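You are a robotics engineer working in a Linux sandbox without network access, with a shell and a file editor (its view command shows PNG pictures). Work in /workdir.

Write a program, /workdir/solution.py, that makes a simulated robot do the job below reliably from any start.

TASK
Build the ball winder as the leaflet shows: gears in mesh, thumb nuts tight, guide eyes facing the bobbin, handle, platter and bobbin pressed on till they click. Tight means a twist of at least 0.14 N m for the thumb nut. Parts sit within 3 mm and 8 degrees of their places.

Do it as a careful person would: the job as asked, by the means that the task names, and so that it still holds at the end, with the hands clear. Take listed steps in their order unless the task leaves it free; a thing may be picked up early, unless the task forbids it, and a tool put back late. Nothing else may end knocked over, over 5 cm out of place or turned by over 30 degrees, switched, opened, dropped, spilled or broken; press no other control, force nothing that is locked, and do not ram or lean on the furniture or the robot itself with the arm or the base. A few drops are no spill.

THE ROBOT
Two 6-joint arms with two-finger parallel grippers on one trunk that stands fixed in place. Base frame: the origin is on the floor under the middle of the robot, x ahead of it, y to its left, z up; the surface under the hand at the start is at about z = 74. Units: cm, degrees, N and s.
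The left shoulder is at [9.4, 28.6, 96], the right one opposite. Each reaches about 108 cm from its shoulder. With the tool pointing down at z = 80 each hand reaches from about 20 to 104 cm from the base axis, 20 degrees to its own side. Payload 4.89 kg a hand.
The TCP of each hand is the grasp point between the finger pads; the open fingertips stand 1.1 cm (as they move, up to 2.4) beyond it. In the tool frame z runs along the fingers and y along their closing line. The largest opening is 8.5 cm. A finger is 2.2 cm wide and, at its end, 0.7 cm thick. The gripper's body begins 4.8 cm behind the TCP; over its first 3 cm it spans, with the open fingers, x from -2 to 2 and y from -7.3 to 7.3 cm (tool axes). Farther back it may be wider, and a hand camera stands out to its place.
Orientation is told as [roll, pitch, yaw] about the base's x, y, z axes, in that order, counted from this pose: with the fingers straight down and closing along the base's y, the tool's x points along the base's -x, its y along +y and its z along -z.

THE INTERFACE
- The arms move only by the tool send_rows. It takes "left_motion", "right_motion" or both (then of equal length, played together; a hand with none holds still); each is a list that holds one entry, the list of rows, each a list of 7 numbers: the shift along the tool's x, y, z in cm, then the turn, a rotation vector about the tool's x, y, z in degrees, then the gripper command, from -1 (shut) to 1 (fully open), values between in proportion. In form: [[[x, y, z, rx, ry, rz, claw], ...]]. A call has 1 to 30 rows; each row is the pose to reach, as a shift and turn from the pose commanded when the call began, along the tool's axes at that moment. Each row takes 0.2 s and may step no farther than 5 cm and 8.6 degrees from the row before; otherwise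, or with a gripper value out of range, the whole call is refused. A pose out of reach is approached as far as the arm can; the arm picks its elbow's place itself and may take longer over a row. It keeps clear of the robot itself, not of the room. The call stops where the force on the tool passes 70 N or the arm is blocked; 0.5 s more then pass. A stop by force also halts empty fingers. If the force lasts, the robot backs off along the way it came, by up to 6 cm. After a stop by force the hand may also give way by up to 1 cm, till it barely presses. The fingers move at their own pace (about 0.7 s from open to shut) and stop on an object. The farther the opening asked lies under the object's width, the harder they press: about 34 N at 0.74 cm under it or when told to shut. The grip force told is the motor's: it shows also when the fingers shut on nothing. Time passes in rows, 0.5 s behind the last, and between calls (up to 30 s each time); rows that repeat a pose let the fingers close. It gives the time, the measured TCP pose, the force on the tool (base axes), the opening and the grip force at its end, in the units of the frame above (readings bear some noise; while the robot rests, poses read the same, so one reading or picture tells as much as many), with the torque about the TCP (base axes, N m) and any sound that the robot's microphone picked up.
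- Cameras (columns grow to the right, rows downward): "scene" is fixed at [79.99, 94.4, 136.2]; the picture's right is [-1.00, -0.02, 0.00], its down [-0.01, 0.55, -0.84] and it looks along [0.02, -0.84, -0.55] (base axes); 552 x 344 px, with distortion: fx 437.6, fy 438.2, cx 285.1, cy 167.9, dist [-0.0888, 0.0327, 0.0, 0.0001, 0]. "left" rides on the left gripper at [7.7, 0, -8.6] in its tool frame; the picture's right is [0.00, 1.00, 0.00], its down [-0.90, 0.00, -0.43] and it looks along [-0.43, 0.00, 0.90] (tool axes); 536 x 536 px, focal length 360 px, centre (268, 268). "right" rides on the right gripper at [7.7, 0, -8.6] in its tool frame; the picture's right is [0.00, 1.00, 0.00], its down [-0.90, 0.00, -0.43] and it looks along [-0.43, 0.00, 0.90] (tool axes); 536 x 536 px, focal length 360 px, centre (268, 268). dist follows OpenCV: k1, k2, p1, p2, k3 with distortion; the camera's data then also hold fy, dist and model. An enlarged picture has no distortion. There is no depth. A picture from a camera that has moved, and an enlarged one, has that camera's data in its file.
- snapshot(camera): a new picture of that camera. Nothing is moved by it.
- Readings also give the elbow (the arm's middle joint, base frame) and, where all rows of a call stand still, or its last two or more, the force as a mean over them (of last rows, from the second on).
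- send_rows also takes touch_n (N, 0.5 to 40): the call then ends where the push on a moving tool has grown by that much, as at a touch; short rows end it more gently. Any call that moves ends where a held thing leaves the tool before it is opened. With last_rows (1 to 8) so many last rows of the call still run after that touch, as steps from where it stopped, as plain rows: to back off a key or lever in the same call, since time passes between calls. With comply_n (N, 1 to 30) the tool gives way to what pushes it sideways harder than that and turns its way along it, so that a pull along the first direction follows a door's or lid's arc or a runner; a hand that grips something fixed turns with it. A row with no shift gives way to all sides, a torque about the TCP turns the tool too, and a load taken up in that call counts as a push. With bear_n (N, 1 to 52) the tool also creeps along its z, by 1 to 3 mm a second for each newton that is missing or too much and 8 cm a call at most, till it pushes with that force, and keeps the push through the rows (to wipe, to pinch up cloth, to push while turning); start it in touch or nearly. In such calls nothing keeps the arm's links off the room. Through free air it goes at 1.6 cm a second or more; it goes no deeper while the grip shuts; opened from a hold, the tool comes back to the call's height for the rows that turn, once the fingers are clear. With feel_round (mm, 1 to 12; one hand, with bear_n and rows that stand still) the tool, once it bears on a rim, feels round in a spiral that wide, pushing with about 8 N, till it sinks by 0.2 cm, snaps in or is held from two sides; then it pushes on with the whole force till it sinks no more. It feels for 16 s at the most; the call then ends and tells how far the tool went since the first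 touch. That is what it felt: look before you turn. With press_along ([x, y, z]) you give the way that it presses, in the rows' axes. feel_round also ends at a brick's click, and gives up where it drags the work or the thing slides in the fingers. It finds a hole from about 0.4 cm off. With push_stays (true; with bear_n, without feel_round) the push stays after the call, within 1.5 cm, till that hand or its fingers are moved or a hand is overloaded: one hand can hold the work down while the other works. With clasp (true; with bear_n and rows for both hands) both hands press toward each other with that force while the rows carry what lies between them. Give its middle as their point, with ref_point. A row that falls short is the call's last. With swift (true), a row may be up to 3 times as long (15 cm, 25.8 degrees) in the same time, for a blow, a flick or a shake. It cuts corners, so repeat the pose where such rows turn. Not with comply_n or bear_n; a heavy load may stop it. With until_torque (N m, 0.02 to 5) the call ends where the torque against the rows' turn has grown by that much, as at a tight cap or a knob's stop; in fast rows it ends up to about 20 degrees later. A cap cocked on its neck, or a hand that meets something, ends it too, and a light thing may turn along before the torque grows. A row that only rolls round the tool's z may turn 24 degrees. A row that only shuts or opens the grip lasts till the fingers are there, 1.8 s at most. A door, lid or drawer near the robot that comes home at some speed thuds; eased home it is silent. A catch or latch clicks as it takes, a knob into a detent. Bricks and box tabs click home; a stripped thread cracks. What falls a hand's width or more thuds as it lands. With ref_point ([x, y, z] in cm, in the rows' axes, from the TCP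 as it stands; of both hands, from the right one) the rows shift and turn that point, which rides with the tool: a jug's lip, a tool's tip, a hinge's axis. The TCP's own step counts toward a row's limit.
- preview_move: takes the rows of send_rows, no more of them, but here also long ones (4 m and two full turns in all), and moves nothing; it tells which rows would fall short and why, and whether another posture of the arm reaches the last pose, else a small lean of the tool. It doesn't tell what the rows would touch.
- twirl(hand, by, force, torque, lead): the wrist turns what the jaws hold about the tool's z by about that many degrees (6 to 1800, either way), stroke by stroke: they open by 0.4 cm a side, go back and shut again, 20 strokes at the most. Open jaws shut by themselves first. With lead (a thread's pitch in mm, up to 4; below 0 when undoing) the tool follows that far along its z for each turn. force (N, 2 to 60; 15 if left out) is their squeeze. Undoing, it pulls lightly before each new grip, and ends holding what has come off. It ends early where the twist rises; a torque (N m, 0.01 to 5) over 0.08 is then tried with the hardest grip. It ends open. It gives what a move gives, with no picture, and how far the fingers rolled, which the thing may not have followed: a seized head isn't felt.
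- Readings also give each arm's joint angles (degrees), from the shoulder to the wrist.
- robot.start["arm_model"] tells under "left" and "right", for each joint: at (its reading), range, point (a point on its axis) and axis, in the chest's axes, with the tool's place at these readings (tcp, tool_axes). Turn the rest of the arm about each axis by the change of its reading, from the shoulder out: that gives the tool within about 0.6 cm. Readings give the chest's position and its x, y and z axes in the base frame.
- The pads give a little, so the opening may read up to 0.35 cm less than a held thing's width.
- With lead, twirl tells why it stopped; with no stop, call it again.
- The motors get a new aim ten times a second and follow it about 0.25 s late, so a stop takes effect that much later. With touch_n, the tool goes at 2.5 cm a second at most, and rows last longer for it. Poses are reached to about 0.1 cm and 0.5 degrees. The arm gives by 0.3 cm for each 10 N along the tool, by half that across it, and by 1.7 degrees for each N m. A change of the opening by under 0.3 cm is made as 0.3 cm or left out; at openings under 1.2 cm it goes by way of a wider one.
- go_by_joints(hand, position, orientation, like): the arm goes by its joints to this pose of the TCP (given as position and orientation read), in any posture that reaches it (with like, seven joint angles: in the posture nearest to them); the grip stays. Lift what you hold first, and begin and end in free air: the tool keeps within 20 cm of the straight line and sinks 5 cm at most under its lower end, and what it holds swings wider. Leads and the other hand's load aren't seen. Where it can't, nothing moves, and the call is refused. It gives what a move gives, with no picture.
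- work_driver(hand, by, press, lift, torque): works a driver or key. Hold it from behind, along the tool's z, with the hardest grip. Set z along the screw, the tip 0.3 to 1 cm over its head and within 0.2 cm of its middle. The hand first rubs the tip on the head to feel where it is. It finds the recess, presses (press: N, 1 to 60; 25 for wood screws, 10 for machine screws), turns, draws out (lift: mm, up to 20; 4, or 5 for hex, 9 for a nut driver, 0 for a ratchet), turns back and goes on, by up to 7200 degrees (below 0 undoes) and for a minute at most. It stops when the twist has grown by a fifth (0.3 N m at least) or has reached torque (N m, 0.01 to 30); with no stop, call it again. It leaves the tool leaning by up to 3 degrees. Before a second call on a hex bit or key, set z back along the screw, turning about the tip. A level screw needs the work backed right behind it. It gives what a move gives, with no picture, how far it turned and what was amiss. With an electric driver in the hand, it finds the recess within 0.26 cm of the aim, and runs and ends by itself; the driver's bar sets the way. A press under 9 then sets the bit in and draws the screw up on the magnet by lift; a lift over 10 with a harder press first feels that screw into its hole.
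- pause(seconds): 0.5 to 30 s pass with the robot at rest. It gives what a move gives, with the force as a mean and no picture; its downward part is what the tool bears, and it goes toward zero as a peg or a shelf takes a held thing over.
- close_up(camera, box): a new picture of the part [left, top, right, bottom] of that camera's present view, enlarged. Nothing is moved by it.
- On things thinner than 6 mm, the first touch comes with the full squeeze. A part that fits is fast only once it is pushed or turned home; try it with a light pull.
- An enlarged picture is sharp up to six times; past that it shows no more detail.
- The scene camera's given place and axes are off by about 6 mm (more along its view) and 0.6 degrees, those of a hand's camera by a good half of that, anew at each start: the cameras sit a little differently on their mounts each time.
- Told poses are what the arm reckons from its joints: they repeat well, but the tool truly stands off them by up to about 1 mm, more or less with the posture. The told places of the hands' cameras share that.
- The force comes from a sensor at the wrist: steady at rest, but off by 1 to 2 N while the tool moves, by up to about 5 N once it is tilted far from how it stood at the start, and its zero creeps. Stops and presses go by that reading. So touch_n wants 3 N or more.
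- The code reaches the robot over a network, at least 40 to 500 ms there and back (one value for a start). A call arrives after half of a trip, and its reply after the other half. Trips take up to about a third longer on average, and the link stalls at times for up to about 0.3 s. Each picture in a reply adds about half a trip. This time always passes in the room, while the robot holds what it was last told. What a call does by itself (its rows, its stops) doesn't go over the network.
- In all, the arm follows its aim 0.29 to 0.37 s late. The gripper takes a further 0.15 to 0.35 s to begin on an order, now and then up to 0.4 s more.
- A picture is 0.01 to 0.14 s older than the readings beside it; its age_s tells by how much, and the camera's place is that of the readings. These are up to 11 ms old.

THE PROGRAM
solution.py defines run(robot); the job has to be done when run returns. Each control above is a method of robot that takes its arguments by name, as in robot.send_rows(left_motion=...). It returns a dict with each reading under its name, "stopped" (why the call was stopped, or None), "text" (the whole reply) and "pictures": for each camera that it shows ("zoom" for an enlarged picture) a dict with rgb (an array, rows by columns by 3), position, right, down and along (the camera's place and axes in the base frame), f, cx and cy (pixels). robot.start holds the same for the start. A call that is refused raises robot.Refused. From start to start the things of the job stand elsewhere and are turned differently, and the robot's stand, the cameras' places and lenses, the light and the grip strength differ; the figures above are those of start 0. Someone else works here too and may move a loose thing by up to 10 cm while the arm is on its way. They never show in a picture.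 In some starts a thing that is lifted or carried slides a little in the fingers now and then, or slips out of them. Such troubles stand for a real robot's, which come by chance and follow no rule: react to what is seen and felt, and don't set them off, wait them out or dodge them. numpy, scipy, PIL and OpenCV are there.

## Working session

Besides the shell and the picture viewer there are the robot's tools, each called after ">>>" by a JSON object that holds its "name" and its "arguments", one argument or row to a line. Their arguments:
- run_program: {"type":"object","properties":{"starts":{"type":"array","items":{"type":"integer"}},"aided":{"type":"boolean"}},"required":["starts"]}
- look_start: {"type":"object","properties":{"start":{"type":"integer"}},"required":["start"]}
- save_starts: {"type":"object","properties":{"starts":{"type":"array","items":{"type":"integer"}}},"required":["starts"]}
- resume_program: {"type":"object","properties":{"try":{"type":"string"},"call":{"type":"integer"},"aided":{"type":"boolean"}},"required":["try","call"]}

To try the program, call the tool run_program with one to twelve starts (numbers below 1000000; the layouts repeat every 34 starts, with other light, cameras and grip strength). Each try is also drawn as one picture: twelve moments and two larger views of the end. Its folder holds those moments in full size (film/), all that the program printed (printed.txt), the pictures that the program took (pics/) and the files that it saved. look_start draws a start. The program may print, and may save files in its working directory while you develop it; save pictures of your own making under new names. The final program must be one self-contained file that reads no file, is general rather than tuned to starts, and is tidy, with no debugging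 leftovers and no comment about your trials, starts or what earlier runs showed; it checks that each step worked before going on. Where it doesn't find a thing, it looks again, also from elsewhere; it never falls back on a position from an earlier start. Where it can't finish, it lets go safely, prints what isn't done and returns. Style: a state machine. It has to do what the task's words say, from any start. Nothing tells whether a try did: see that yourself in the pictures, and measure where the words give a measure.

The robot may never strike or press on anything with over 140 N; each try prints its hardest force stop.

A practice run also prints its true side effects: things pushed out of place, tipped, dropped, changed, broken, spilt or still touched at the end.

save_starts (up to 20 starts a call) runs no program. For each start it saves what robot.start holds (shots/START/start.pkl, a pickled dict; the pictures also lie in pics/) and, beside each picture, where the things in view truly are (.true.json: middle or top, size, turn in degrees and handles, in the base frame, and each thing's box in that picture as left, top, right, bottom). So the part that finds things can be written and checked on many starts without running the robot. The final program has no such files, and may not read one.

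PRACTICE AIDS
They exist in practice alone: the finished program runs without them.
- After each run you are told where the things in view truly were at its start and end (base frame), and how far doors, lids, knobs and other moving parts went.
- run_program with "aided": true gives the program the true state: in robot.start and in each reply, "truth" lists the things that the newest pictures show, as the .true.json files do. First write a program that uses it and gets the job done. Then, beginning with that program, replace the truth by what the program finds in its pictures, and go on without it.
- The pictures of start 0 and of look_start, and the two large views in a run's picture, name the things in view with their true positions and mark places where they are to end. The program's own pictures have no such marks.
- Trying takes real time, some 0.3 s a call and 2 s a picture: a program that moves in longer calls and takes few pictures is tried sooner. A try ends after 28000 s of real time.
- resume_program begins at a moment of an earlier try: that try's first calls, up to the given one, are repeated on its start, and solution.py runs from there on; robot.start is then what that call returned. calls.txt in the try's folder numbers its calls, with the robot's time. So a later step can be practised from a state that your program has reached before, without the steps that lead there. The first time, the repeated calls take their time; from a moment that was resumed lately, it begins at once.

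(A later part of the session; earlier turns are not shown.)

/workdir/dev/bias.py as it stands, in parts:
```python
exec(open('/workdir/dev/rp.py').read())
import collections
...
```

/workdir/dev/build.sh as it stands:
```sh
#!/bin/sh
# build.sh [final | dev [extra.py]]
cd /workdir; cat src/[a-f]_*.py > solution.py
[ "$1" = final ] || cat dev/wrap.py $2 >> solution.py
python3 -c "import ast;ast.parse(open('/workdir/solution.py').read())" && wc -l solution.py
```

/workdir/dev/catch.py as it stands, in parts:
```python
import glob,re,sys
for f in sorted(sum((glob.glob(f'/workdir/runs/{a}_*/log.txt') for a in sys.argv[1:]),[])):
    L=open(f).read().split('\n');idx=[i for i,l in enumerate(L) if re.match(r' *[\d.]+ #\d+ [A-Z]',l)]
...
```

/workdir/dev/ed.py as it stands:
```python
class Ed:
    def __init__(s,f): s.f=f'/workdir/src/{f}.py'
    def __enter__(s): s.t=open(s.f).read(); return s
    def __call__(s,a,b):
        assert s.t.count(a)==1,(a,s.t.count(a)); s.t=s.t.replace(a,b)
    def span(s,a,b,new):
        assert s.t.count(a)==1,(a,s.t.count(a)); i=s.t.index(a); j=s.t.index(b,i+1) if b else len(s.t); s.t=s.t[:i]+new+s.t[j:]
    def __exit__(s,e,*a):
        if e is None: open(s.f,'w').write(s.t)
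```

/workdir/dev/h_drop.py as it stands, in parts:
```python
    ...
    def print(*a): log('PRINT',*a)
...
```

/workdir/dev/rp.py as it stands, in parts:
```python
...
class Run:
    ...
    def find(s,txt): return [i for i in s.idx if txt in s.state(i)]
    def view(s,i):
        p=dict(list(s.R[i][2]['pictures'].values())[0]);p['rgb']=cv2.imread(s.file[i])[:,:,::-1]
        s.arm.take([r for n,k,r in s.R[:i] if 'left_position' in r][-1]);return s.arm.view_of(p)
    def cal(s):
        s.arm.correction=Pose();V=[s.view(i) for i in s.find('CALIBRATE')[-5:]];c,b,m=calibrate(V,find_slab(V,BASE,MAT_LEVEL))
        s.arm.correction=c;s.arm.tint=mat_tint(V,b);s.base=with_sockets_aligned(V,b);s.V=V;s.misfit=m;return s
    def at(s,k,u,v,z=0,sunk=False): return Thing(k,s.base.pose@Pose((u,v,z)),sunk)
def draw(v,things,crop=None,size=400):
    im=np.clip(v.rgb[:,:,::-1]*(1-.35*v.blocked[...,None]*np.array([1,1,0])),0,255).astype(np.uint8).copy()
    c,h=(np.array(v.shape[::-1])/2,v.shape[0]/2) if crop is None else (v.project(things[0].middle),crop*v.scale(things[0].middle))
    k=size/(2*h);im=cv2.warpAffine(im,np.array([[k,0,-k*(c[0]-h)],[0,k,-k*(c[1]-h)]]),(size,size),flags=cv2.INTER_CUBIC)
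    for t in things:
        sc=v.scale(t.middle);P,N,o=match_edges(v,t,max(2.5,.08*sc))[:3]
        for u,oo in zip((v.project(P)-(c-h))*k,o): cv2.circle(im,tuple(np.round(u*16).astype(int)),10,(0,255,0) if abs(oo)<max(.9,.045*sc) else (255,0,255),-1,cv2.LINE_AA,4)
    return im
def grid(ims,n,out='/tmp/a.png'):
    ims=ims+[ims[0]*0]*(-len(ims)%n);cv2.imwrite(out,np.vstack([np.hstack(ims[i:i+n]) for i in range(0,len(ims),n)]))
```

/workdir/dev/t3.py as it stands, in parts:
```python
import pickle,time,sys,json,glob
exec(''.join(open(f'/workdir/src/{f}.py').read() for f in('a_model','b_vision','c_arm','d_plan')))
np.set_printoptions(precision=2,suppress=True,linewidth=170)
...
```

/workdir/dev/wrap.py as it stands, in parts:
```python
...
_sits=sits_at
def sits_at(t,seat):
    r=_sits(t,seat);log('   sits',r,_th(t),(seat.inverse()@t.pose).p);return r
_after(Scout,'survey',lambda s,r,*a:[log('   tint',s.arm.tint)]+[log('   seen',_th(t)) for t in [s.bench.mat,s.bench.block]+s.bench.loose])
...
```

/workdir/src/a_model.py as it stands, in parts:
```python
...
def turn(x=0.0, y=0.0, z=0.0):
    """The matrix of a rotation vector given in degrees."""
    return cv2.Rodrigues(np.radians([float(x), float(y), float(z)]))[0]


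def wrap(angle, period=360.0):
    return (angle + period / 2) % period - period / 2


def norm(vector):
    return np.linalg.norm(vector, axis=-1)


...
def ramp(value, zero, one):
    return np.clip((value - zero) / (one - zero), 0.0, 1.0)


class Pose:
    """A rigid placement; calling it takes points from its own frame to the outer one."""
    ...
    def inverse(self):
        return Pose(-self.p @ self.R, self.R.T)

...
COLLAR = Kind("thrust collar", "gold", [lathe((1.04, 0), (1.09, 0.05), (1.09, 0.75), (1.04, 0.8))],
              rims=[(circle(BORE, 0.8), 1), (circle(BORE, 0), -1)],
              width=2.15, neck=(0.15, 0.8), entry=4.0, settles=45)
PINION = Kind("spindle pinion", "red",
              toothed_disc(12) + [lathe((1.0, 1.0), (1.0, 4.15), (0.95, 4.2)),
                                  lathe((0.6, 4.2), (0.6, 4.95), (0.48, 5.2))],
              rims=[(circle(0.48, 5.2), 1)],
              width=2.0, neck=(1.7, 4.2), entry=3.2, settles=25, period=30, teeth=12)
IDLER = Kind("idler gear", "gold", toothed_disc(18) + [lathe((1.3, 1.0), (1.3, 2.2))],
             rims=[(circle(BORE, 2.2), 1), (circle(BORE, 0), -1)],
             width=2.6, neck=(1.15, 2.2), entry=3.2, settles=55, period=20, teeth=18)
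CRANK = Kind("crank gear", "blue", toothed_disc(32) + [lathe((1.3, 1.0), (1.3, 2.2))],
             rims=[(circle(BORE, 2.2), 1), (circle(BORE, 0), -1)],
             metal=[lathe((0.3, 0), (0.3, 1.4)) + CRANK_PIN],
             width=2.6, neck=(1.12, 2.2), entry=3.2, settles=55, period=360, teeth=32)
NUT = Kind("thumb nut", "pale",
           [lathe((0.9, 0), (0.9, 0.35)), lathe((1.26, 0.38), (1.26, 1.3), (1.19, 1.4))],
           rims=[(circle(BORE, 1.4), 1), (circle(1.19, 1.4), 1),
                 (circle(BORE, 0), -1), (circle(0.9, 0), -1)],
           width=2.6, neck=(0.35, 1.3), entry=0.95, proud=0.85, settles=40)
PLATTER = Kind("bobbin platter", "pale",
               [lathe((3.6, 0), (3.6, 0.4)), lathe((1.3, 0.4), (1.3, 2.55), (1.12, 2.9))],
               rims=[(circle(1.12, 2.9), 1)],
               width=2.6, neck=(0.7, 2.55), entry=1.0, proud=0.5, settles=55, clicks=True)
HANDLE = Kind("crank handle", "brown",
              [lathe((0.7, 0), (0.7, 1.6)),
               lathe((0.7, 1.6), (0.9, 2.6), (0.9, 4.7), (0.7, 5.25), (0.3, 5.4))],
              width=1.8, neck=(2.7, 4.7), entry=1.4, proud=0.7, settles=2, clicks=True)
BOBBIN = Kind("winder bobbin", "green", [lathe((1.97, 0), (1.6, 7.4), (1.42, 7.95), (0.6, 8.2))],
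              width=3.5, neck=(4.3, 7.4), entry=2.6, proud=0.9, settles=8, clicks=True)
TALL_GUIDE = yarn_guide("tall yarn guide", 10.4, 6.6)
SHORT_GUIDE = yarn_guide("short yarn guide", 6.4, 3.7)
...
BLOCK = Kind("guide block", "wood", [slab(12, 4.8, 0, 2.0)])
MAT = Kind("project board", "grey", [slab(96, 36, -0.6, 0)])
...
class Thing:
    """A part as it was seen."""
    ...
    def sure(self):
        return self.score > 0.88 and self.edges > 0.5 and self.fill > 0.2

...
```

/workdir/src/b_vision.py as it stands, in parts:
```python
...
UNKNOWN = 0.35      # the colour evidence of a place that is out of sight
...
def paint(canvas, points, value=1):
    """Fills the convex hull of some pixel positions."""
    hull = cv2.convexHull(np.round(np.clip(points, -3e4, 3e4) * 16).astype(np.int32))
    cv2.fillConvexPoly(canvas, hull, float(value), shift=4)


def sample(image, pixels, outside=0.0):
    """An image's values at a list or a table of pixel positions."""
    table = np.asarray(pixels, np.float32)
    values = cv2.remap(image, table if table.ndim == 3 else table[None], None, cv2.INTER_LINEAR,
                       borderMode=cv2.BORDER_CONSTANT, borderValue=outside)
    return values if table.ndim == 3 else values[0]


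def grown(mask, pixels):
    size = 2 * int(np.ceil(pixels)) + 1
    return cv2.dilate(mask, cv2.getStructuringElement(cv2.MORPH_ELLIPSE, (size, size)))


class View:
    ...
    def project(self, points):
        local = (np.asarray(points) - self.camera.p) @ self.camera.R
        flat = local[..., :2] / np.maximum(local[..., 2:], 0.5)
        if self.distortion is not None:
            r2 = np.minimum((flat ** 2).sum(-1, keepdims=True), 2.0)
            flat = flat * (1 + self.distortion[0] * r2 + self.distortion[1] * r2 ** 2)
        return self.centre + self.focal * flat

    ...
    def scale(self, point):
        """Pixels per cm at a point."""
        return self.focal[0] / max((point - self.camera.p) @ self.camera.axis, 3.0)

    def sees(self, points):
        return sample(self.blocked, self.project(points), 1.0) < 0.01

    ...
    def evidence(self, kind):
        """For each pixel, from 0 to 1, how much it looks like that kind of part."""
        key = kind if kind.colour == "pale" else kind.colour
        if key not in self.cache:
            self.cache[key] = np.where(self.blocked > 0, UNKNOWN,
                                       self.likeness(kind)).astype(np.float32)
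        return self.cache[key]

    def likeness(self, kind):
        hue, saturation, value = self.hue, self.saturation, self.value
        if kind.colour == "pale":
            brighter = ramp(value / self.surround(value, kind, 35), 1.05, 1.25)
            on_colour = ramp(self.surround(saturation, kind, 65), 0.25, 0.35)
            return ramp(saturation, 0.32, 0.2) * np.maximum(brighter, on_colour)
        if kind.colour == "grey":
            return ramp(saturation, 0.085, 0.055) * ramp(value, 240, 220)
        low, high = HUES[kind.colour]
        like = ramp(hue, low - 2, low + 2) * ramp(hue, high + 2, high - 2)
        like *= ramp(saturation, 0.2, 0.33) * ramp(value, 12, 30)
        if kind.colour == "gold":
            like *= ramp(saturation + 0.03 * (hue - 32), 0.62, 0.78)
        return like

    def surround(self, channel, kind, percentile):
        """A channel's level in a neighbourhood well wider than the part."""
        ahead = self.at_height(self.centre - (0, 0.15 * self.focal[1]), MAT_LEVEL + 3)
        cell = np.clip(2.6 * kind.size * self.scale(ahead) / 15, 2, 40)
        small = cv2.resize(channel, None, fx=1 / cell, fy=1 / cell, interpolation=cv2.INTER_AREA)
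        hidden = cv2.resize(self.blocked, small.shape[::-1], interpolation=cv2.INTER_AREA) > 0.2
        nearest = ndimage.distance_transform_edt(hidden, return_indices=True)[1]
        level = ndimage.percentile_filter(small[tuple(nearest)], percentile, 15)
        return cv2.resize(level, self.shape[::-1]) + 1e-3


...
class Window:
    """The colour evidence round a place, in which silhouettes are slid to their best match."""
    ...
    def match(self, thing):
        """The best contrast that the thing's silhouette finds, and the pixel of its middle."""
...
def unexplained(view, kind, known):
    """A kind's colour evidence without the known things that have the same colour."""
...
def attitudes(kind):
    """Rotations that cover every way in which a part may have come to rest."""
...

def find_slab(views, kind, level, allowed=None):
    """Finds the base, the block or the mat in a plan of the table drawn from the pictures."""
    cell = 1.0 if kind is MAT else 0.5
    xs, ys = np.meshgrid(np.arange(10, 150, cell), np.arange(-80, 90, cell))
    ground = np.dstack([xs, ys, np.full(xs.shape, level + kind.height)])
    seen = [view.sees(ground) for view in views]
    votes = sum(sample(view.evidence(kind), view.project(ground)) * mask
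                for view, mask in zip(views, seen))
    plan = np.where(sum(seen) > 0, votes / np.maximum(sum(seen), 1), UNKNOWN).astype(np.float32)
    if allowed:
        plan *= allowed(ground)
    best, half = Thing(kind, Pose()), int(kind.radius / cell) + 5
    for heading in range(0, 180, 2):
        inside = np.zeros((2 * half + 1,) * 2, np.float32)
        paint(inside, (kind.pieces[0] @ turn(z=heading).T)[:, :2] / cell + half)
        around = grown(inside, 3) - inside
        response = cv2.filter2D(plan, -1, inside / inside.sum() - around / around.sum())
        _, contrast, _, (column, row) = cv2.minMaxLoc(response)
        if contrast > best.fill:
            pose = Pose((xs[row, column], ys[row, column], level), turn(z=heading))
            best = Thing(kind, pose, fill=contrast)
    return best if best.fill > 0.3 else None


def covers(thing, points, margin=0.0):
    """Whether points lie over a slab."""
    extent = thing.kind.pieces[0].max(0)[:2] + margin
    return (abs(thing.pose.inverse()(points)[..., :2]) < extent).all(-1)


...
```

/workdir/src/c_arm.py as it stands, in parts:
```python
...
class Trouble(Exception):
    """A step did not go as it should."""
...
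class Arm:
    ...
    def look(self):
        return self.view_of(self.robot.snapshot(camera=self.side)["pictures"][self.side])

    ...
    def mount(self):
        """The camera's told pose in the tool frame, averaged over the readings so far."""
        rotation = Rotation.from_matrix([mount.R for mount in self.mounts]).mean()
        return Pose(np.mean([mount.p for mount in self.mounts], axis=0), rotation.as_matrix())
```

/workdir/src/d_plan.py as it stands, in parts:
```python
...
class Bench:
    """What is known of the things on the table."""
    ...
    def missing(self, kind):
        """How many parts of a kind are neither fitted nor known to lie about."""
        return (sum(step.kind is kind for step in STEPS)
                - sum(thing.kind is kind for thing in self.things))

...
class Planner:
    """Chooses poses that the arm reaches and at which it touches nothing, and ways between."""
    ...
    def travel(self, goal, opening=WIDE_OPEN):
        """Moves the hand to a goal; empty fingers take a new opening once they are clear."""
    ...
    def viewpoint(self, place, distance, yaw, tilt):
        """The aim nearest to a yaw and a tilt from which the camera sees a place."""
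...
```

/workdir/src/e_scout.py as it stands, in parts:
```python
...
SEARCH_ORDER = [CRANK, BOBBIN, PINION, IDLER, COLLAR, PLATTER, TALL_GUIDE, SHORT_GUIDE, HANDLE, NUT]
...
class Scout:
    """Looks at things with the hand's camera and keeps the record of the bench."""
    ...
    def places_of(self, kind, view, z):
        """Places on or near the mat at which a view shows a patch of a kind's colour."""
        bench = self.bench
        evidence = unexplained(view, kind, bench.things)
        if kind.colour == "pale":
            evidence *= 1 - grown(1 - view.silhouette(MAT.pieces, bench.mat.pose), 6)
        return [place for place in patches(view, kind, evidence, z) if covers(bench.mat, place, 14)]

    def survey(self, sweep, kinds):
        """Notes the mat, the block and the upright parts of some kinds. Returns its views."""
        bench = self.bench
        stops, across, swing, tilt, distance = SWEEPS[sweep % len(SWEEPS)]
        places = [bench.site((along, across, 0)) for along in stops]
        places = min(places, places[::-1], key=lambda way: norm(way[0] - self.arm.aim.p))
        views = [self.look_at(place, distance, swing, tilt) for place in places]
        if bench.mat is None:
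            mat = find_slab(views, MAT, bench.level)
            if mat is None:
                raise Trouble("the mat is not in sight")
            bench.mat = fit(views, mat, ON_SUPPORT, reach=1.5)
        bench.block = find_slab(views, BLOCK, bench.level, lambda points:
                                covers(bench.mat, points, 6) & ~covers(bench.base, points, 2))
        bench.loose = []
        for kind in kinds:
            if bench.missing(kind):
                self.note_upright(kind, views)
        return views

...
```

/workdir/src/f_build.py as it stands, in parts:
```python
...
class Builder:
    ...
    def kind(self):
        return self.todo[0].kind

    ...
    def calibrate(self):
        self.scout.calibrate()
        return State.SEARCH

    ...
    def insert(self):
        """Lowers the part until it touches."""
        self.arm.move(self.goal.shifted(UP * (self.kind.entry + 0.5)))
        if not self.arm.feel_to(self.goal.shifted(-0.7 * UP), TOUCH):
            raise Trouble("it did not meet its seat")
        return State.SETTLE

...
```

>>> {"name": "run_program", "arguments": {
  "starts": [108,109,110,111,112,113]
}}

```text
start 108: the program ran to its end; ended at 63 s after 27 calls; force stops 0; side effects: bw collar1 is still touched; picture: runs/011_start108/film.png
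truly, at the start (base frame, cm): winder base middle [84.2, 11.9, 78.0], turned -135.0 degrees; thrust collar middle [83.5, 31.0, 75.0], turned -135.0 degrees; thrust collar middle [79.3, 26.8, 75.0], turned -135.0 degrees; thrust collar middle [75.0, 22.5, 75.0], turned -135.0 degrees; crank gear middle [105.4, 27.5, 75.8], turned -135.0 degrees; idler gear middle [94.1, 36.0, 75.7], turned -135.0 degrees; spindle pinion middle [101.9, 42.3, 77.2], turned -135.0 degrees; short yarn guide middle [68.3, -8.2, 79.1], turned -135.0 degrees; tall yarn guide middle [63.4, -13.2, 81.1], turned -135.0 degrees; thumb nut middle [70.1, 17.6, 75.3], turned -135.0 degrees; thumb nut middle [65.5, 13.0, 75.3], turned -135.0 degrees; crank handle middle [113.2, 36.7, 77.3], turned -135.0 degrees; bobbin platter middle [59.1, 3.1, 76.0], turned -135.0 degrees; winder bobbin middle [51.7, -5.0, 78.7], turned -135.0 degrees; guide block middle [65.8, -10.7, 75.6], turned -135.0 degrees
truly, at the end (base frame, cm): winder base middle [84.2, 11.9, 78.0], turned -135.0 degrees; thrust collar middle [83.5, 31.0, 75.0], turned -135.0 degrees; thrust collar middle [79.3, 26.8, 75.0], turned -134.0 degrees; thrust collar middle [75.0, 22.5, 75.0], turned -135.0 degrees; crank gear middle [105.4, 27.5, 75.8], turned -135.0 degrees; idler gear middle [94.1, 36.0, 75.7], turned -135.0 degrees; spindle pinion middle [101.9, 42.3, 77.2], turned -135.0 degrees; short yarn guide middle [68.3, -8.2, 79.1], turned -135.0 degrees; tall yarn guide middle [63.4, -13.2, 81.1], turned -135.0 degrees; thumb nut middle [70.1, 17.6, 75.3], turned -135.0 degrees; crank handle middle [113.2, 36.7, 77.3], turned -135.0 degrees; winder bobbin middle [51.7, -5.0, 78.7], turned -135.0 degrees; grey project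 board middle [82.1, 14.1, 74.3], turned -135.0 degrees; guide block middle [65.8, -10.7, 75.6], turned -135.0 degrees; winder leaflet middle [110.5, -1.0, 87.3], turned -134.0 degrees
cpu 10

start 109: the program ran to its end; ended at 52 s after 27 calls; force stops 0; side effects: bw collar1 is still touched; picture: runs/011_start109/film.png
truly, at the start (base frame, cm): winder base middle [84.4, 11.4, 78.0], turned -135.0 degrees; thrust collar middle [83.6, 30.5, 75.0], turned -135.0 degrees; thrust collar middle [79.3, 26.2, 75.0], turned -135.0 degrees; thrust collar middle [75.1, 22.0, 75.0], turned -135.0 degrees; crank gear middle [105.5, 27.0, 75.8], turned -135.0 degrees; idler gear middle [94.2, 35.5, 75.7], turned -135.0 degrees; spindle pinion middle [101.9, 41.9, 77.2], turned -135.0 degrees; short yarn guide middle [68.5, -8.8, 79.1], turned -135.0 degrees; tall yarn guide middle [63.6, -13.8, 81.1], turned -135.0 degrees; thumb nut middle [70.2, 17.0, 75.3], turned -135.0 degrees; thumb nut middle [65.6, 12.4, 75.3], turned -135.0 degrees; crank handle middle [113.2, 36.3, 77.3], turned -135.0 degrees; bobbin platter middle [59.3, 2.5, 76.0], turned -135.0 degrees; winder bobbin middle [51.9, -5.7, 78.7], turned -135.0 degrees; guide block middle [66.1, -11.3, 75.6], turned -135.0 degrees
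truly, at the end (base frame, cm): winder base middle [84.4, 11.4, 78.0], turned -135.0 degrees; thrust collar middle [83.6, 30.5, 75.0], turned -135.0 degrees; thrust collar middle [79.3, 26.3, 75.0], turned -134.0 degrees; thrust collar middle [75.1, 22.0, 75.0], turned -135.0 degrees; crank gear middle [105.5, 27.0, 75.8], turned -135.0 degrees; idler gear middle [94.2, 35.5, 75.7], turned -135.0 degrees; spindle pinion middle [101.9, 41.9, 77.2], turned -135.0 degrees; short yarn guide middle [68.5, -8.8, 79.1], turned -135.0 degrees; tall yarn guide middle [63.6, -13.8, 81.1], turned -135.0 degrees; thumb nut middle [70.2, 17.0, 75.3], turned -135.0 degrees; thumb nut middle [65.6, 12.4, 75.3], turned -135.0 degrees; crank handle middle [113.2, 36.3, 77.3], turned -135.0 degrees; grey project board middle [82.2, 13.5, 74.3], turned -135.0 degrees; guide block middle [66.1, -11.3, 75.6], turned -135.0 degrees; winder leaflet middle [98.0, -14.1, 87.3], turned -133.0 degrees
cpu 8

start 110: the program ran to its end; ended at 54 s after 27 calls; force stops 0; side effects: bw collar1 is still touched; picture: runs/011_start110/film.png
truly, at the start (base frame, cm): winder base middle [84.2, 11.9, 78.0], turned -135.0 degrees; thrust collar middle [83.5, 31.0, 75.0], turned -135.0 degrees; thrust collar middle [79.3, 26.8, 75.0], turned -135.0 degrees; thrust collar middle [75.0, 22.5, 75.0], turned -135.0 degrees; crank gear middle [105.4, 27.5, 75.8], turned -135.0 degrees; idler gear middle [94.1, 36.0, 75.7], turned -135.0 degrees; spindle pinion middle [101.9, 42.3, 77.2], turned -135.0 degrees; short yarn guide middle [68.3, -8.2, 79.1], turned -135.0 degrees; tall yarn guide middle [63.4, -13.2, 81.1], turned -135.0 degrees; thumb nut middle [70.1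, 17.6, 75.3], turned -135.0 degrees; thumb nut middle [65.5, 13.0, 75.3], turned -135.0 degrees; crank handle middle [113.2, 36.7, 77.3], turned -135.0 degrees; bobbin platter middle [59.1, 3.1, 76.0], turned -135.0 degrees; winder bobbin middle [51.7, -5.0, 78.7], turned -135.0 degrees; guide block middle [65.8, -10.7, 75.6], turned -135.0 degrees
truly, at the end (base frame, cm): winder base middle [84.2, 11.9, 78.0], turned -135.0 degrees; thrust collar middle [83.5, 31.0, 75.0], turned -135.0 degrees; thrust collar middle [79.3, 26.9, 75.0], turned -135.0 degrees; thrust collar middle [75.0, 22.5, 75.0], turned -135.0 degrees; crank gear middle [105.4, 27.5, 75.8], turned -135.0 degrees; idler gear middle [94.1, 36.0, 75.7], turned -135.0 degrees; spindle pinion middle [101.9, 42.3, 77.2], turned -135.0 degrees; short yarn guide middle [68.3, -8.2, 79.1], turned -135.0 degrees; tall yarn guide middle [63.4, -13.2, 81.1], turned -135.0 degrees; thumb nut middle [70.1, 17.6, 75.3], turned -135.0 degrees; thumb nut middle [65.5, 13.0, 75.3], turned -135.0 degrees; crank handle middle [113.2, 36.7, 77.3], turned -135.0 degrees; grey project board middle [82.1, 14.1, 74.3], turned -135.0 degrees; guide block middle [65.8, -10.7, 75.6], turned -135.0 degrees; winder leaflet middle [105.3, -8.6, 87.3], turned -138.0 degrees
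cpu 10

start 111: the program ran to its end; ended at 517 s after 280 calls; force stops 0; side effects: bw pinion is still touched; picture: runs/011_start111/film.png
truly, at the start (base frame, cm): winder base middle [84.2, 11.9, 78.0], turned -135.0 degrees; thrust collar middle [83.5, 31.0, 75.0], turned -135.0 degrees; thrust collar middle [79.3, 26.8, 75.0], turned -135.0 degrees; thrust collar middle [75.0, 22.5, 75.0], turned -135.0 degrees; crank gear middle [105.4, 27.5, 75.8], turned -135.0 degrees; idler gear middle [94.1, 36.0, 75.7], turned -135.0 degrees; spindle pinion middle [101.9, 42.3, 77.2], turned -135.0 degrees; short yarn guide middle [68.3, -8.2, 79.1], turned -135.0 degrees; tall yarn guide middle [63.4, -13.2, 81.1], turned -135.0 degrees; thumb nut middle [70.1, 17.6, 75.3], turned -135.0 degrees; thumb nut middle [65.5, 13.0, 75.3], turned -135.0 degrees; crank handle middle [113.2, 36.7, 77.3], turned -135.0 degrees; bobbin platter middle [59.1, 3.1, 76.0], turned -135.0 degrees; winder bobbin middle [51.7, -5.0, 78.7], turned -135.0 degrees; guide block middle [65.8, -10.7, 75.6], turned -135.0 degrees; grey project board middle [82.1, 14.1, 74.3], turned -135.0 degrees
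truly, at the end (base frame, cm): winder base middle [84.2, 11.9, 78.0], turned -135.0 degrees; thrust collar middle [75.0, 22.5, 75.0], turned -135.0 degrees; crank gear middle [105.4, 27.5, 75.8], turned -135.0 degrees; idler gear middle [94.1, 36.0, 75.7], turned -135.0 degrees; spindle pinion middle [101.9, 42.4, 77.2], turned -135.0 degrees; short yarn guide middle [68.3, -8.2, 79.1], turned -135.0 degrees; tall yarn guide middle [63.4, -13.2, 81.1], turned -135.0 degrees; thumb nut middle [70.1, 17.6, 75.3], turned -135.0 degrees; thumb nut middle [65.5, 13.0, 75.3], turned -135.0 degrees; crank handle middle [113.2, 36.7, 77.3], turned -135.0 degrees; bobbin platter middle [59.1, 3.1, 76.0], turned -135.0 degrees; winder bobbin middle [51.7, -5.0, 78.7], turned -135.0 degrees; grey project board middle [82.1, 14.1, 74.3], turned -135.0 degrees
GAVE UP thrust collar
GAVE UP thrust collar
cpu 83

start 112: the program ran to its end; ended at 51 s after 27 calls; force stops 0; side effects: bw collar1 is still touched; picture: runs/011_start112/film.png
truly, at the start (base frame, cm): winder base middle [84.2, 11.9, 78.0], turned -135.0 degrees; thrust collar middle [83.5, 31.0, 75.0], turned -135.0 degrees; thrust collar middle [79.3, 26.8, 75.0], turned -135.0 degrees; thrust collar middle [75.0, 22.5, 75.0], turned -135.0 degrees; crank gear middle [105.4, 27.5, 75.8], turned -135.0 degrees; idler gear middle [94.1, 36.0, 75.7], turned -135.0 degrees; spindle pinion middle [101.9, 42.3, 77.2], turned -135.0 degrees; short yarn guide middle [68.3, -8.2, 79.1], turned -135.0 degrees; tall yarn guide middle [63.4, -13.2, 81.1], turned -135.0 degrees; thumb nut middle [70.1, 17.6, 75.3], turned -135.0 degrees; thumb nut middle [65.5, 13.0, 75.3], turned -135.0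 degrees; crank handle middle [113.2, 36.7, 77.3], turned -135.0 degrees; bobbin platter middle [59.1, 3.1, 76.0], turned -135.0 degrees; winder bobbin middle [51.7, -5.0, 78.7], turned -135.0 degrees; guide block middle [65.8, -10.7, 75.6], turned -135.0 degrees
truly, at the end (base frame, cm): winder base middle [84.2, 11.9, 78.0], turned -135.0 degrees; thrust collar middle [79.3, 26.8, 75.0], turned -135.0 degrees; thrust collar middle [75.0, 22.5, 75.0], turned -135.0 degrees; crank gear middle [105.4, 27.5, 75.8], turned -135.0 degrees; idler gear middle [94.1, 36.0, 75.7], turned -135.0 degrees; short yarn guide middle [68.3, -8.2, 79.1], turned -135.0 degrees; tall yarn guide middle [63.4, -13.2, 81.1], turned -135.0 degrees; thumb nut middle [70.1, 17.6, 75.3], turned -135.0 degrees; thumb nut middle [65.5, 13.0, 75.3], turned -135.0 degrees; crank handle middle [113.2, 36.7, 77.3], turned -135.0 degrees; bobbin platter middle [59.1, 3.1, 76.0], turned -135.0 degrees; winder bobbin middle [51.7, -5.0, 78.7], turned -135.0 degrees; grey project board middle [82.1, 14.1, 74.3], turned -135.0 degrees; guide block middle [65.8, -10.7, 75.6], turned -135.0 degrees; winder leaflet middle [109.1, -5.4, 87.3], turned -135.0 degrees
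cpu 11

start 113: the program ran to its end; ended at 60 s after 27 calls; force stops 0; side effects: bw collar1 is still touched; picture: runs/011_start113/film.png
truly, at the start (base frame, cm): winder base middle [84.0, 11.8, 78.0], turned -135.0 degrees; thrust collar middle [83.2, 30.9, 75.0], turned -135.0 degrees; thrust collar middle [79.0, 26.6, 75.0], turned -135.0 degrees; thrust collar middle [74.8, 22.3, 75.0], turned -135.0 degrees; crank gear middle [105.1, 27.5, 75.8], turned -135.0 degrees; idler gear middle [93.7, 35.9, 75.7], turned -135.0 degrees; spindle pinion middle [101.5, 42.3, 77.2], turned -135.0 degrees; short yarn guide middle [68.3, -8.5, 79.1], turned -135.0 degrees; tall yarn guide middle [63.4, -13.5, 81.1], turned -135.0 degrees; thumb nut middle [69.8, 17.3, 75.3], turned -135.0 degrees; thumb nut middle [65.3, 12.7, 75.3], turned -135.0 degrees; crank handle middle [112.8, 36.8, 77.3], turned -135.0 degrees; bobbin platter middle [59.0, 2.8, 76.0], turned -135.0 degrees; winder bobbin middle [51.6, -5.4, 78.7], turned -135.0 degrees; guide block middle [65.8, -11.0, 75.6], turned -135.0 degrees
truly, at the end (base frame, cm): winder base middle [84.0, 11.8, 78.0], turned -135.0 degrees; thrust collar middle [79.0, 26.7, 75.0], turned -134.0 degrees; thrust collar middle [74.8, 22.3, 75.0], turned -135.0 degrees; crank gear middle [105.1, 27.5, 75.8], turned -135.0 degrees; idler gear middle [93.7, 35.9, 75.7], turned -135.0 degrees; short yarn guide middle [68.3, -8.5, 79.1], turned -135.0 degrees; tall yarn guide middle [63.4, -13.5, 81.1], turned -135.0 degrees; thumb nut middle [69.8, 17.3, 75.3], turned -135.0 degrees; thumb nut middle [65.3, 12.7, 75.3], turned -135.0 degrees; bobbin platter middle [59.0, 2.8, 76.0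], turned -135.0 degrees; winder bobbin middle [51.6, -5.4, 78.7], turned -135.0 degrees; grey project board middle [81.9, 13.9, 74.3], turned -135.0 degrees; guide block middle [65.8, -11.0, 75.6], turned -135.0 degrees
cpu 9
```

```bash
cd /workdir && tail -8 runs/011_start108/log.txt | cut -c1-200; grep -v "seen" runs/011_start111/log.txt | head -30 | cut -c1-170; grep seen runs/011_start111/log.txt | head -15| cut -c1-170
```

```text
  File "solution.py", line 1771, in new
    _B[0]=s; log(f'#{len(_REC)-1}',name.upper(),s.kind.name if s.todo else '');return old(s)
                                                                                      ~~~^^^
  File "solution.py", line 1578, in grasp
    if sits_at(self.part, self.seat, kind.entry):
       ~~~~~~~^^^^^^^^^^^^^^^^^^^^^^^^^^^^^^^^^^
TypeError: sits_at() takes 2 positional arguments but 3 were given

   0.0 #0 FIND_BASE thrust collar
   3.7 #1 CALIBRATE thrust collar
  21.5    cal [-0.38 -0.14 -0.5 ] [ 0.46 -0.13  0.28] [84.22 12.05 74.73] 44.87 misfit 0.12 [1.   0.98 1.   1.   0.98]
  21.5 #11 SEARCH thrust collar
  37.0    tint [1.01 0.98 1.01]
  37.0 PRINT SEARCH (thrust collar): it is not in sight
  37.0 #19 RECOVER thrust collar
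  44.5    base winder base [-0.    0.02 -0.  ] h-0.0 l0.0 e0.98 f0.83 shift 0.03
  44.5    gears []
  44.5 #21 APPROACH thrust collar
  44.5 #21 SEARCH thrust collar
  56.8    tint [1.01 0.98 1.01]
  69.4    anyhow thrust collar [-13.27  -5.97   2.34] h-154.3 l82.2 e0.46 f0.11
  69.4 PRINT SEARCH (thrust collar): the camera cannot be brought there
  69.4 #35 RECOVER thrust collar
  74.1    base winder base [-0.01  0.01 -0.  ] h-0.0 l0.0 e0.99 f0.83 shift 0.03
  74.1    gears []
  74.1 #37 APPROACH thrust collar
  74.1 #37 SEARCH thrust collar
  89.0    tint [1.01 0.98 1.01]
 103.1    anyhow thrust collar [-12.97 -14.    -0.04] h48.4 l3.6 e0.83 f0.81
 103.1 PRINT SEARCH (thrust collar): it is not in sight
 103.1 #53 RECOVER thrust collar
 107.7    base winder base [ 0.01 -0.   -0.  ] h-0.1 l0.0 e0.99 f0.86 shift 0.03
 107.7    gears []
 107.7 #55 APPROACH thrust collar
 107.7 #55 SEARCH thrust collar
 125.0    tint [1.01 0.98 1.01]
 137.2    anyhow thrust collar [-10.05  -6.75   1.9 ] h70.2 l58.1 e0.51 f0.13
 137.2 PRINT SEARCH (thrust collar): it is not in sight
  37.0    seen project board [-53.07  20.16  -0.  ] h-72.6 l0.0 e0.33 f0.01
  37.0    seen guide block [-23.82 -10.78   0.  ] h-138.9 l0.0 e0.00 f0.37
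  37.0    seen crank gear [-25.98   3.96  -0.  ] h-0.1 l0.0 e0.87 f0.84
  37.0    seen spindle pinion [-33.99  -9.03  -0.  ] h120.0 l0.0 e0.91 f0.85
  37.0    seen idler gear [-23.99 -10.05  -0.  ] h140.0 l0.0 e0.89 f0.86
  37.0    seen thrust collar [-13.   -14.02  -0.  ] h144.2 l0.0 e0.90 f0.79
  37.0    seen crank handle [-37.94   2.93  -0.  ] h135.5 l0.0 e0.94 f0.71
  56.8    seen project board [-53.07  20.16  -0.  ] h-72.6 l0.0 e0.33 f0.01
  56.8    seen guide block [-23.82 -10.78   0.  ] h-138.9 l0.0 e0.00 f0.38
  56.8    seen crank gear [-25.95   3.97  -0.  ] h-0.3 l0.0 e0.78 f0.82
  56.8    seen spindle pinion [-33.97  -9.03  -0.  ] h120.0 l0.0 e0.84 f0.85
  56.8    seen idler gear [-23.99 -10.05  -0.  ] h139.8 l0.0 e0.84 f0.86
  56.8    seen thrust collar [-13.01 -13.99  -0.  ] h116.0 l0.0 e0.80 f0.78
  56.8    seen crank handle [-37.95   2.98  -0.  ] h128.6 l0.0 e0.94 f0.72
  89.0    seen project board [-53.07  20.16  -0.  ] h-72.6 l0.0 e0.33 f0.01
```

```bash
cd /workdir && sed -i 's/def sits_at(t,seat):/def sits_at(t,seat,*a):/; s/r=_sits(t,seat);log/r=_sits(t,seat,*a)\n    if a and not r and norm(t.pose.p-seat.p)>5: return r\n    log/' dev/wrap.py && cat > /tmp/t.py <<'E'
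exec(open('/workdir/dev/rp.py').read())
r=Run('011_start111').cal()
V=[r.view(i) for i in r.find('SEARCH')[:4]]
ims=[draw(v,[],None,380) for v in V]+[cv2.resize(np.dstack([v.evidence(MAT)*255]*3).astype(np.uint8),(380,380)) for v in V]
grid(ims,4)
E
python3 /tmp/t.py
```

```text
(no output)
```

View /tmp/a.png

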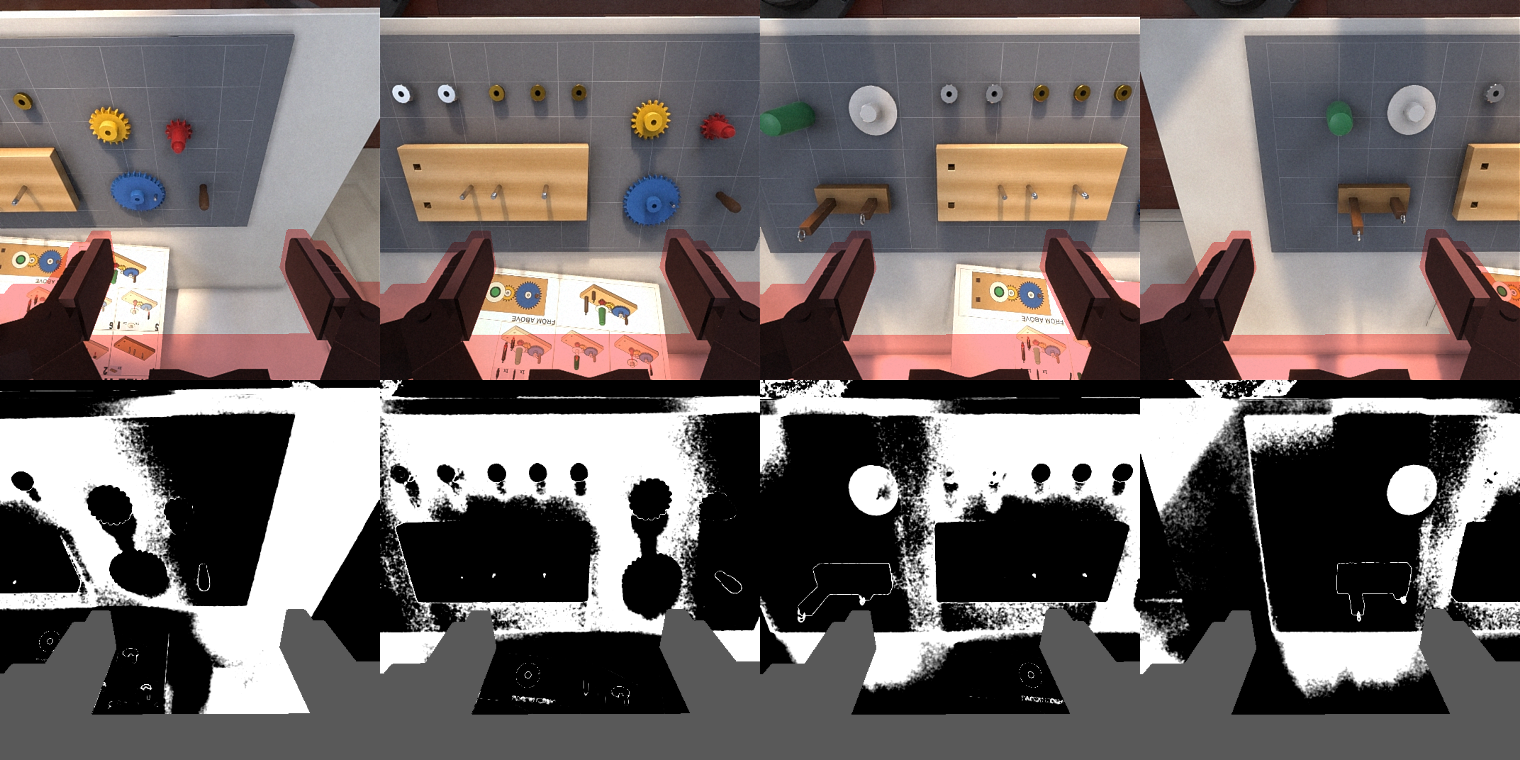

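```bash
cd /workdir && cat > /tmp/e.py <<'E'
import sys; sys.path.insert(0,'/workdir/dev')
from ed import Ed
with Ed('a_model') as e:
    e('return self.score > 0.88 and self.edges > 0.5 and self.fill > 0.2','return self.edges > np.clip(0.88 - 0.5 * self.fill, 0.5, 0.78)')
with Ed('b_vision') as e:
    e('''            brighter = ramp(value / self.surround(value, kind, 35), 1.05, 1.25)
            on_colour = ramp(self.surround(saturation, kind, 65), 0.25, 0.35)
''','''            brighter = ramp(value / self.surround(value, 2.6 * kind.size, 35), 1.05, 1.25)
            on_colour = ramp(self.surround(saturation, 2.6 * kind.size, 65), 0.25, 0.35)
''')
    e('''            return ramp(saturation, 0.085, 0.055) * ramp(value, 240, 220)
''','''            return ramp(saturation, 0.4, 0.3) * ramp(value / self.surround(value, 9, 85), 0.85, 0.7)
''')
    e('''    def surround(self, channel, kind, percentile):
        """A channel's level in a neighbourhood well wider than the part."""''','''    def surround(self, channel, span, percentile):
        """A channel's level in a neighbourhood some cm wide."""''')
    e('np.clip(2.6 * kind.size * self.scale(ahead) / 15, 2, 40)','np.clip(span * self.scale(ahead) / 15, 2, 40)')
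    e.span('def find_slab(','def covers(','''def find_slab(views, kind, level, allowed=lambda middles: 1.0):
    """Finds the base, the block or the mat in a plan of the table drawn from the pictures."""
    cell = 0.5
    xs, ys = np.meshgrid(np.arange(10, 150, cell), np.arange(-80, 90, cell))
    ground = np.dstack([xs, ys, np.full(xs.shape, level + kind.height)])
    seen = [view.sees(ground) for view in views]
    votes = sum(sample(view.evidence(kind), view.project(ground)) * mask
                for view, mask in zip(views, seen))
    plan = np.where(sum(seen) > 0, votes / np.maximum(sum(seen), 1), UNKNOWN).astype(np.float32)
    best, half, mask = Thing(kind, Pose()), int(kind.radius / cell) + 5, allowed(ground)
    for heading in range(0, 180, 2):
        inside = np.zeros((2 * half + 1,) * 2, np.float32)
        paint(inside, (kind.pieces[0] @ turn(z=heading).T)[:, :2] / cell + half)
        around = grown(inside, 3) - inside
        if kind is MAT:
            inside *= grown(around, 3)
        response = cv2.filter2D(plan, -1, inside / inside.sum() - around / around.sum())
        _, contrast, _, (column, row) = cv2.minMaxLoc(response * mask)
        if contrast > best.fill:
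            pose = Pose((xs[row, column], ys[row, column], level), turn(z=heading))
            best = Thing(kind, pose, fill=contrast)
    return best if best.fill > 0.3 else None


''')
with Ed('e_scout') as e:
    e.span('        if bench.mat is None:','        bench.loose = []','''        mat = find_slab(views, MAT, bench.level, lambda middles: norm(middles - bench.site.p) < 18)
        if mat and not (bench.mat and bench.mat.fill > mat.fill):
            bench.mat = mat
        if bench.mat is None:
            raise Trouble("the mat is not in sight")
        bench.block = find_slab(views, BLOCK, bench.level, lambda middles:
                                covers(bench.mat, middles, 4) & ~covers(bench.base, middles, 2.2))
''')
E
python3 /tmp/e.py; cat > dev/sv.py <<'E'
exec(open('/workdir/dev/rp.py').read())
LAY={COLLAR:[(-13,-14),(-7,-14),(-1,-14)],NUT:[(6,-14),(12.5,-14)],CRANK:[(-26,4)],IDLER:[(-24,-10)],PINION:[(-34,-9)],HANDLE:[(-38,3)],PLATTER:[(24,-11.5)],BOBBIN:[(35,-11)],SHORT_GUIDE:[(25.5,3)],TALL_GUIDE:[(32.5,3)]}
for d in sorted(sum((glob.glob(f'/workdir/runs/{a}') for a in sys.argv[1:]),[])):
    r=Run(os.path.basename(d)).cal();b=Bench(r.base);S=Scout(Planner(r.arm,b))
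    V=iter([r.view(i) for i in r.find('SEARCH')[:4]]);S.look_at=lambda *a:next(V);views=S.survey(0,SEARCH_ORDER)
    f=lambda t:'None' if t is None else f'{(b.site.inverse()@t.pose).p[:2].round(1)} h{wrap((b.site.inverse()@t.pose).heading,180):.0f} f{t.fill:.2f}'
    w=min(b.loose,key=lambda t:t.score);err=max(min(norm(b.site.inverse()(t.pose.p)[:2]-p) for p in LAY[t.kind]) for t in b.loose)
    eyes=[round(wrap((b.site.inverse()@t.pose).heading,t.kind.period)) for t in b.loose if t.kind.period>=180]
    print(d[-3:],'mat',f(b.mat),'block',f(b.block),'missing',[k.name for k in LAY if b.missing(k)],f'worst {w.kind.name[-6:]} {w.edges:.2f}/{w.fill:.2f} err {err:.2f}',eyes,'false',''.join(str(min(9,sum(len(S.places_of(k,v,b.level+1.5)) for v in views))) for k in SEARCH_ORDER))
E
(python3 dev/sv.py '009_*' '011_*' > /tmp/o1 & python3 dev/sv.py '010_*' > /tmp/o2; wait); cat /tmp/o1 /tmp/o2
```

```text
rt0 mat [ 0.2 -3. ] h1 f0.70 block [28.5  2.6] h-3 f0.82 missing [] worst collar 0.74/0.83 err 0.06 [0, 1, 0] false 3112396679
t11 mat [-0.1 -3. ] h1 f0.79 block [28.9  2.5] h-1 f0.83 missing [] worst  guide 0.85/0.66 err 0.05 [0, 0, -1] false 3291399999
rt3 mat [-0.3 -3.4] h-1 f0.69 block [29.   2.7] h-3 f0.83 missing [] worst collar 0.75/0.82 err 0.10 [0, 3, 0] false 5243589999
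rt5 mat [ 0.2 -3.1] h-1 f0.74 block [28.8  2.3] h-1 f0.82 missing [] worst  guide 0.79/0.59 err 0.08 [0, 3, 1] false 4222399999
108 mat [-0.2 -3.4] h1 f0.69 block [28.8  2.3] h-1 f0.82 missing [] worst collar 0.81/0.83 err 0.07 [0, 0, -2] false 5483699999
109 mat [ 0.2 -3.1] h1 f0.74 block [28.9  2.7] h-3 f0.81 missing [] worst  guide 0.80/0.65 err 0.12 [0, 3, 0] false 3401651129
110 mat [ 0.1 -3. ] h1 f0.70 block [29.1  2.7] h-3 f0.82 missing [] worst collar 0.70/0.77 err 0.10 [0, 2, -2] false 4191298899
111 mat [-0.2 -3.3] h1 f0.63 block [28.8  2.4] h-1 f0.83 missing [] worst  guide 0.76/0.61 err 0.09 [0, 1, -3] false 3055999999
112 mat [-0.2 -3.3] h1 f0.67 block [28.7  2.4] h-1 f0.83 missing [] worst collar 0.75/0.78 err 0.07 [0, 0, -2] false 4143599999
113 mat [-0.  -2.9] h1 f0.78 block [29.   2.5] h-1 f0.83 missing [] worst  guide 0.78/0.62 err 0.05 [0, 1, -1] false 3261497789
100 mat [ 0.2 -3.1] h-1 f0.73 block [28.7  2.4] h-1 f0.83 missing [] worst collar 0.73/0.81 err 0.08 [0, 2, 2] false 4232575479
101 mat [ 0.1 -3. ] h-1 f0.68 block [29.1  2.6] h-1 f0.82 missing [] worst mb nut 0.84/0.73 err 0.05 [0, 0, 0] false 4141299999
102 mat [ 0.1 -3.1] h-1 f0.70 block [28.7  2.3] h-1 f0.82 missing [] worst collar 0.70/0.80 err 0.09 [0, 2, -2] false 3152495589
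103 mat [ 0.1 -3.1] h1 f0.72 block [29.1  2.6] h-1 f0.83 missing [] worst collar 0.73/0.80 err 0.07 [0, 2, -1] false 2491394459
104 mat [ 0.1 -3.1] h-1 f0.69 block [29.1  2.6] h-3 f0.81 missing [] worst mb nut 0.75/0.72 err 0.08 [0, -1, -1] false 3363397789
105 mat [ 0.1 -3. ] h-1 f0.73 block [28.7  2.4] h-1 f0.83 missing [] worst collar 0.76/0.83 err 0.07 [0, 0, -2] false 6233699999
106 mat [-0.1 -3.3] h1 f0.71 block [28.5  2.7] h-3 f0.81 missing [] worst collar 0.75/0.82 err 0.06 [0, 1, -1] false 4243597779
107 mat [ 0.1 -3.2] h-1 f0.74 block [28.7  2.2] h-1 f0.82 missing [] worst mb nut 0.83/0.66 err 0.11 [0, 5, -1] false 3322499999
```

>>> {"name": "save_starts", "arguments": {
  "starts": [200,201,202,203,204,205,206,207,208,209,210,211,212,213,214,215,216,217,218,219]
}}

```text
shots/200: start.pkl, pics/000_scene.true.json, pics/000_right.true.json, pics/000_left.true.json
shots/201: start.pkl, pics/000_scene.true.json, pics/000_right.true.json, pics/000_left.true.json
shots/202: start.pkl, pics/000_scene.true.json, pics/000_right.true.json, pics/000_left.true.json
shots/203: start.pkl, pics/000_scene.true.json, pics/000_right.true.json, pics/000_left.true.json
shots/204: start.pkl, pics/000_scene.true.json, pics/000_right.true.json, pics/000_left.true.json
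shots/205: start.pkl, pics/000_scene.true.json, pics/000_right.true.json, pics/000_left.true.json
shots/206: start.pkl, pics/000_scene.true.json, pics/000_right.true.json, pics/000_left.true.json
shots/207: start.pkl, pics/000_scene.true.json, pics/000_right.true.json, pics/000_left.true.json
shots/208: start.pkl, pics/000_scene.true.json, pics/000_right.true.json, pics/000_left.true.json
shots/209: start.pkl, pics/000_scene.true.json, pics/000_right.true.json, pics/000_left.true.json
shots/210: start.pkl, pics/000_scene.true.json, pics/000_right.true.json, pics/000_left.true.json
shots/211: start.pkl, pics/000_scene.true.json, pics/000_right.true.json, pics/000_left.true.json
shots/212: start.pkl, pics/000_scene.true.json, pics/000_right.true.json, pics/000_left.true.json
shots/213: start.pkl, pics/000_scene.true.json, pics/000_right.true.json, pics/000_left.true.json
shots/214: start.pkl, pics/000_scene.true.json, pics/000_right.true.json, pics/000_left.true.json
shots/215: start.pkl, pics/000_scene.true.json, pics/000_right.true.json, pics/000_left.true.json
shots/216: start.pkl, pics/000_scene.true.json, pics/000_right.true.json, pics/000_left.true.json
shots/217: start.pkl, pics/000_scene.true.json, pics/000_right.true.json, pics/000_left.true.json
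shots/218: start.pkl, pics/000_scene.true.json, pics/000_right.true.json, pics/000_left.true.json
shots/219: start.pkl, pics/000_scene.true.json, pics/000_right.true.json, pics/000_left.true.json
```

```bash
cd /workdir && cat > /tmp/e.py <<'E'
import sys; sys.path.insert(0,'/workdir/dev')
from ed import Ed
with Ed('b_vision') as e:
    e('''def attitudes(kind):
    """Rotations that cover every way in which a part may have come to rest."""''','''def attitudes(kind, place):
    """A part with its middle at a place, in every way in which it may have come to rest."""''')
    e('''                yield turn(z=heading) @ turn(y=lean) @ turn(z=spin)
''','''                rotation = turn(z=heading) @ turn(y=lean) @ turn(z=spin)
                yield Thing(kind, Pose(place - rotation @ kind.middle, rotation))
''')
    e('''    for rotation in attitudes(kind):
        guess = Thing(kind, Pose(place - rotation @ kind.middle, rotation))
''','''    for guess in attitudes(kind, place):
''')
with Ed('e_scout') as e:
    e('''    def study(self, kind, place):''','''    def suspects(self, kind, views, near):
        """The places at which a part that was lost near a point may lie, the likeliest first."""
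        ranked, places = [], []
        for view in views:
            evidence = unexplained(view, kind, self.bench.things)
            for place in self.places_of(kind, view, self.bench.level + 1.5):
                window = Window(view, evidence, kind, place, 1.0)
                contrast = max(window.match(guess)[0] for guess in attitudes(kind, place))
                ranked.append((0.008 * norm((place - near)[:2]) - contrast, place))
        for _, place in sorted(ranked, key=lambda pair: pair[0]):
            if all(norm(place - other) > 2.0 + kind.size / 4 for other in places):
                places.append(place)
        return places

    def study(self, kind, place):''')
with Ed('f_build') as e:
    e.span('''        places = [place for view in self.scout.survey(sweep, upright)''','''        if bench.missing(kind):
            raise Trouble("it is not in sight")''','''        views = self.scout.survey(sweep, upright)
        near = bench.site.p if self.last_seen is None else self.last_seen
        suspects = self.scout.suspects(kind, views, near)[:3 + sweep] if bench.missing(kind) else []
        while suspects and bench.missing(kind):
            if thing := self.scout.study(kind, suspects.pop(0)):
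                bench.loose.append(thing)
''')
with Ed('e_scout') as e:
    e('''        views = [self.look_at(place, 24, swing, tilt)
                 for swing, tilt in ((-25, -15), (30, 20), (85, -15))]
''','''        aims = [self.planner.viewpoint(place, 24, bench.facing + swing, tilt)
                for swing, tilt in ((-25, -15), (30, 20), (85, -15))]
        if None in aims:
            return None
        views = [self.look_from(aim) for aim in aims]
''')
    e.span('    def look_at(','    def calibrate(','''    def look_from(self, aim):
        if aim is None:
            raise Trouble("the camera cannot be brought there")
        self.planner.travel(aim)
        return self.look()

    def look_at(self, place, distance, swing=0.0, tilt=0.0):
        yaw = self.bench.facing + swing
        return self.look_from(self.planner.viewpoint(place, distance, yaw, tilt))

''')
with Ed('d_plan') as e:
    e('''        raise Trouble("the camera cannot be brought there")
''','''        return None
''')
    e('from which the camera sees a place."""','from which the camera sees a place, or None."""')
E
python3 /tmp/e.py; dev/build.sh dev /tmp/h.py; cat > /tmp/t.py <<'E'
exec(open('/workdir/dev/rp.py').read())
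ims=[]
for n in range(200,220):
    im=cv2.resize(cv2.imread(f'/workdir/shots/{n}/pics/000_scene.png'),(320,200));cv2.putText(im,str(n),(4,16),0,.55,(0,0,255),2);ims.append(im)
grid(ims,5)
r=Run('010_start104').cal();b=Bench(r.base);b.mat=r.at(MAT,0,-3);P=Planner(r.arm,b)
for u,v in((-40,5),(-36,-9),(-26,4),(0,-10),(35,-11),(32,8)):
    pl=b.site((u,v,1));A=[P.viewpoint(pl,24,b.facing+s,t) for s,t in ((-25, -15), (30, 20), (85, -15))]
    d=[a.pose(r.arm.mount.p)-pl for a in A];d=[x/norm(x) for x in d]
    print(u,v,[(round(a.yaw),round(a.tilt)) for a in A],[round(np.degrees(np.arccos(d[i]@d[i-1]))) for i in range(3)])
E
python3 /tmp/t.py
```

```text
1871 solution.py
-40 5 [(-10, -35), (-165, 40), (10, -35)] [16, 33, 30]
-36 -9 [(-55, -25), (-15, -20), (25, -15)] [47, 26, 23]
-26 4 [(-55, -25), (-15, -20), (25, -25)] [51, 26, 26]
0 -10 [(-70, -15), (-15, 20), (40, -15)] [52, 34, 34]
35 -11 [(-70, -15), (-15, 20), (40, -15)] [52, 34, 34]
32 8 [(-70, -15), (-15, 0), (40, -15)] [52, 26, 26]
```

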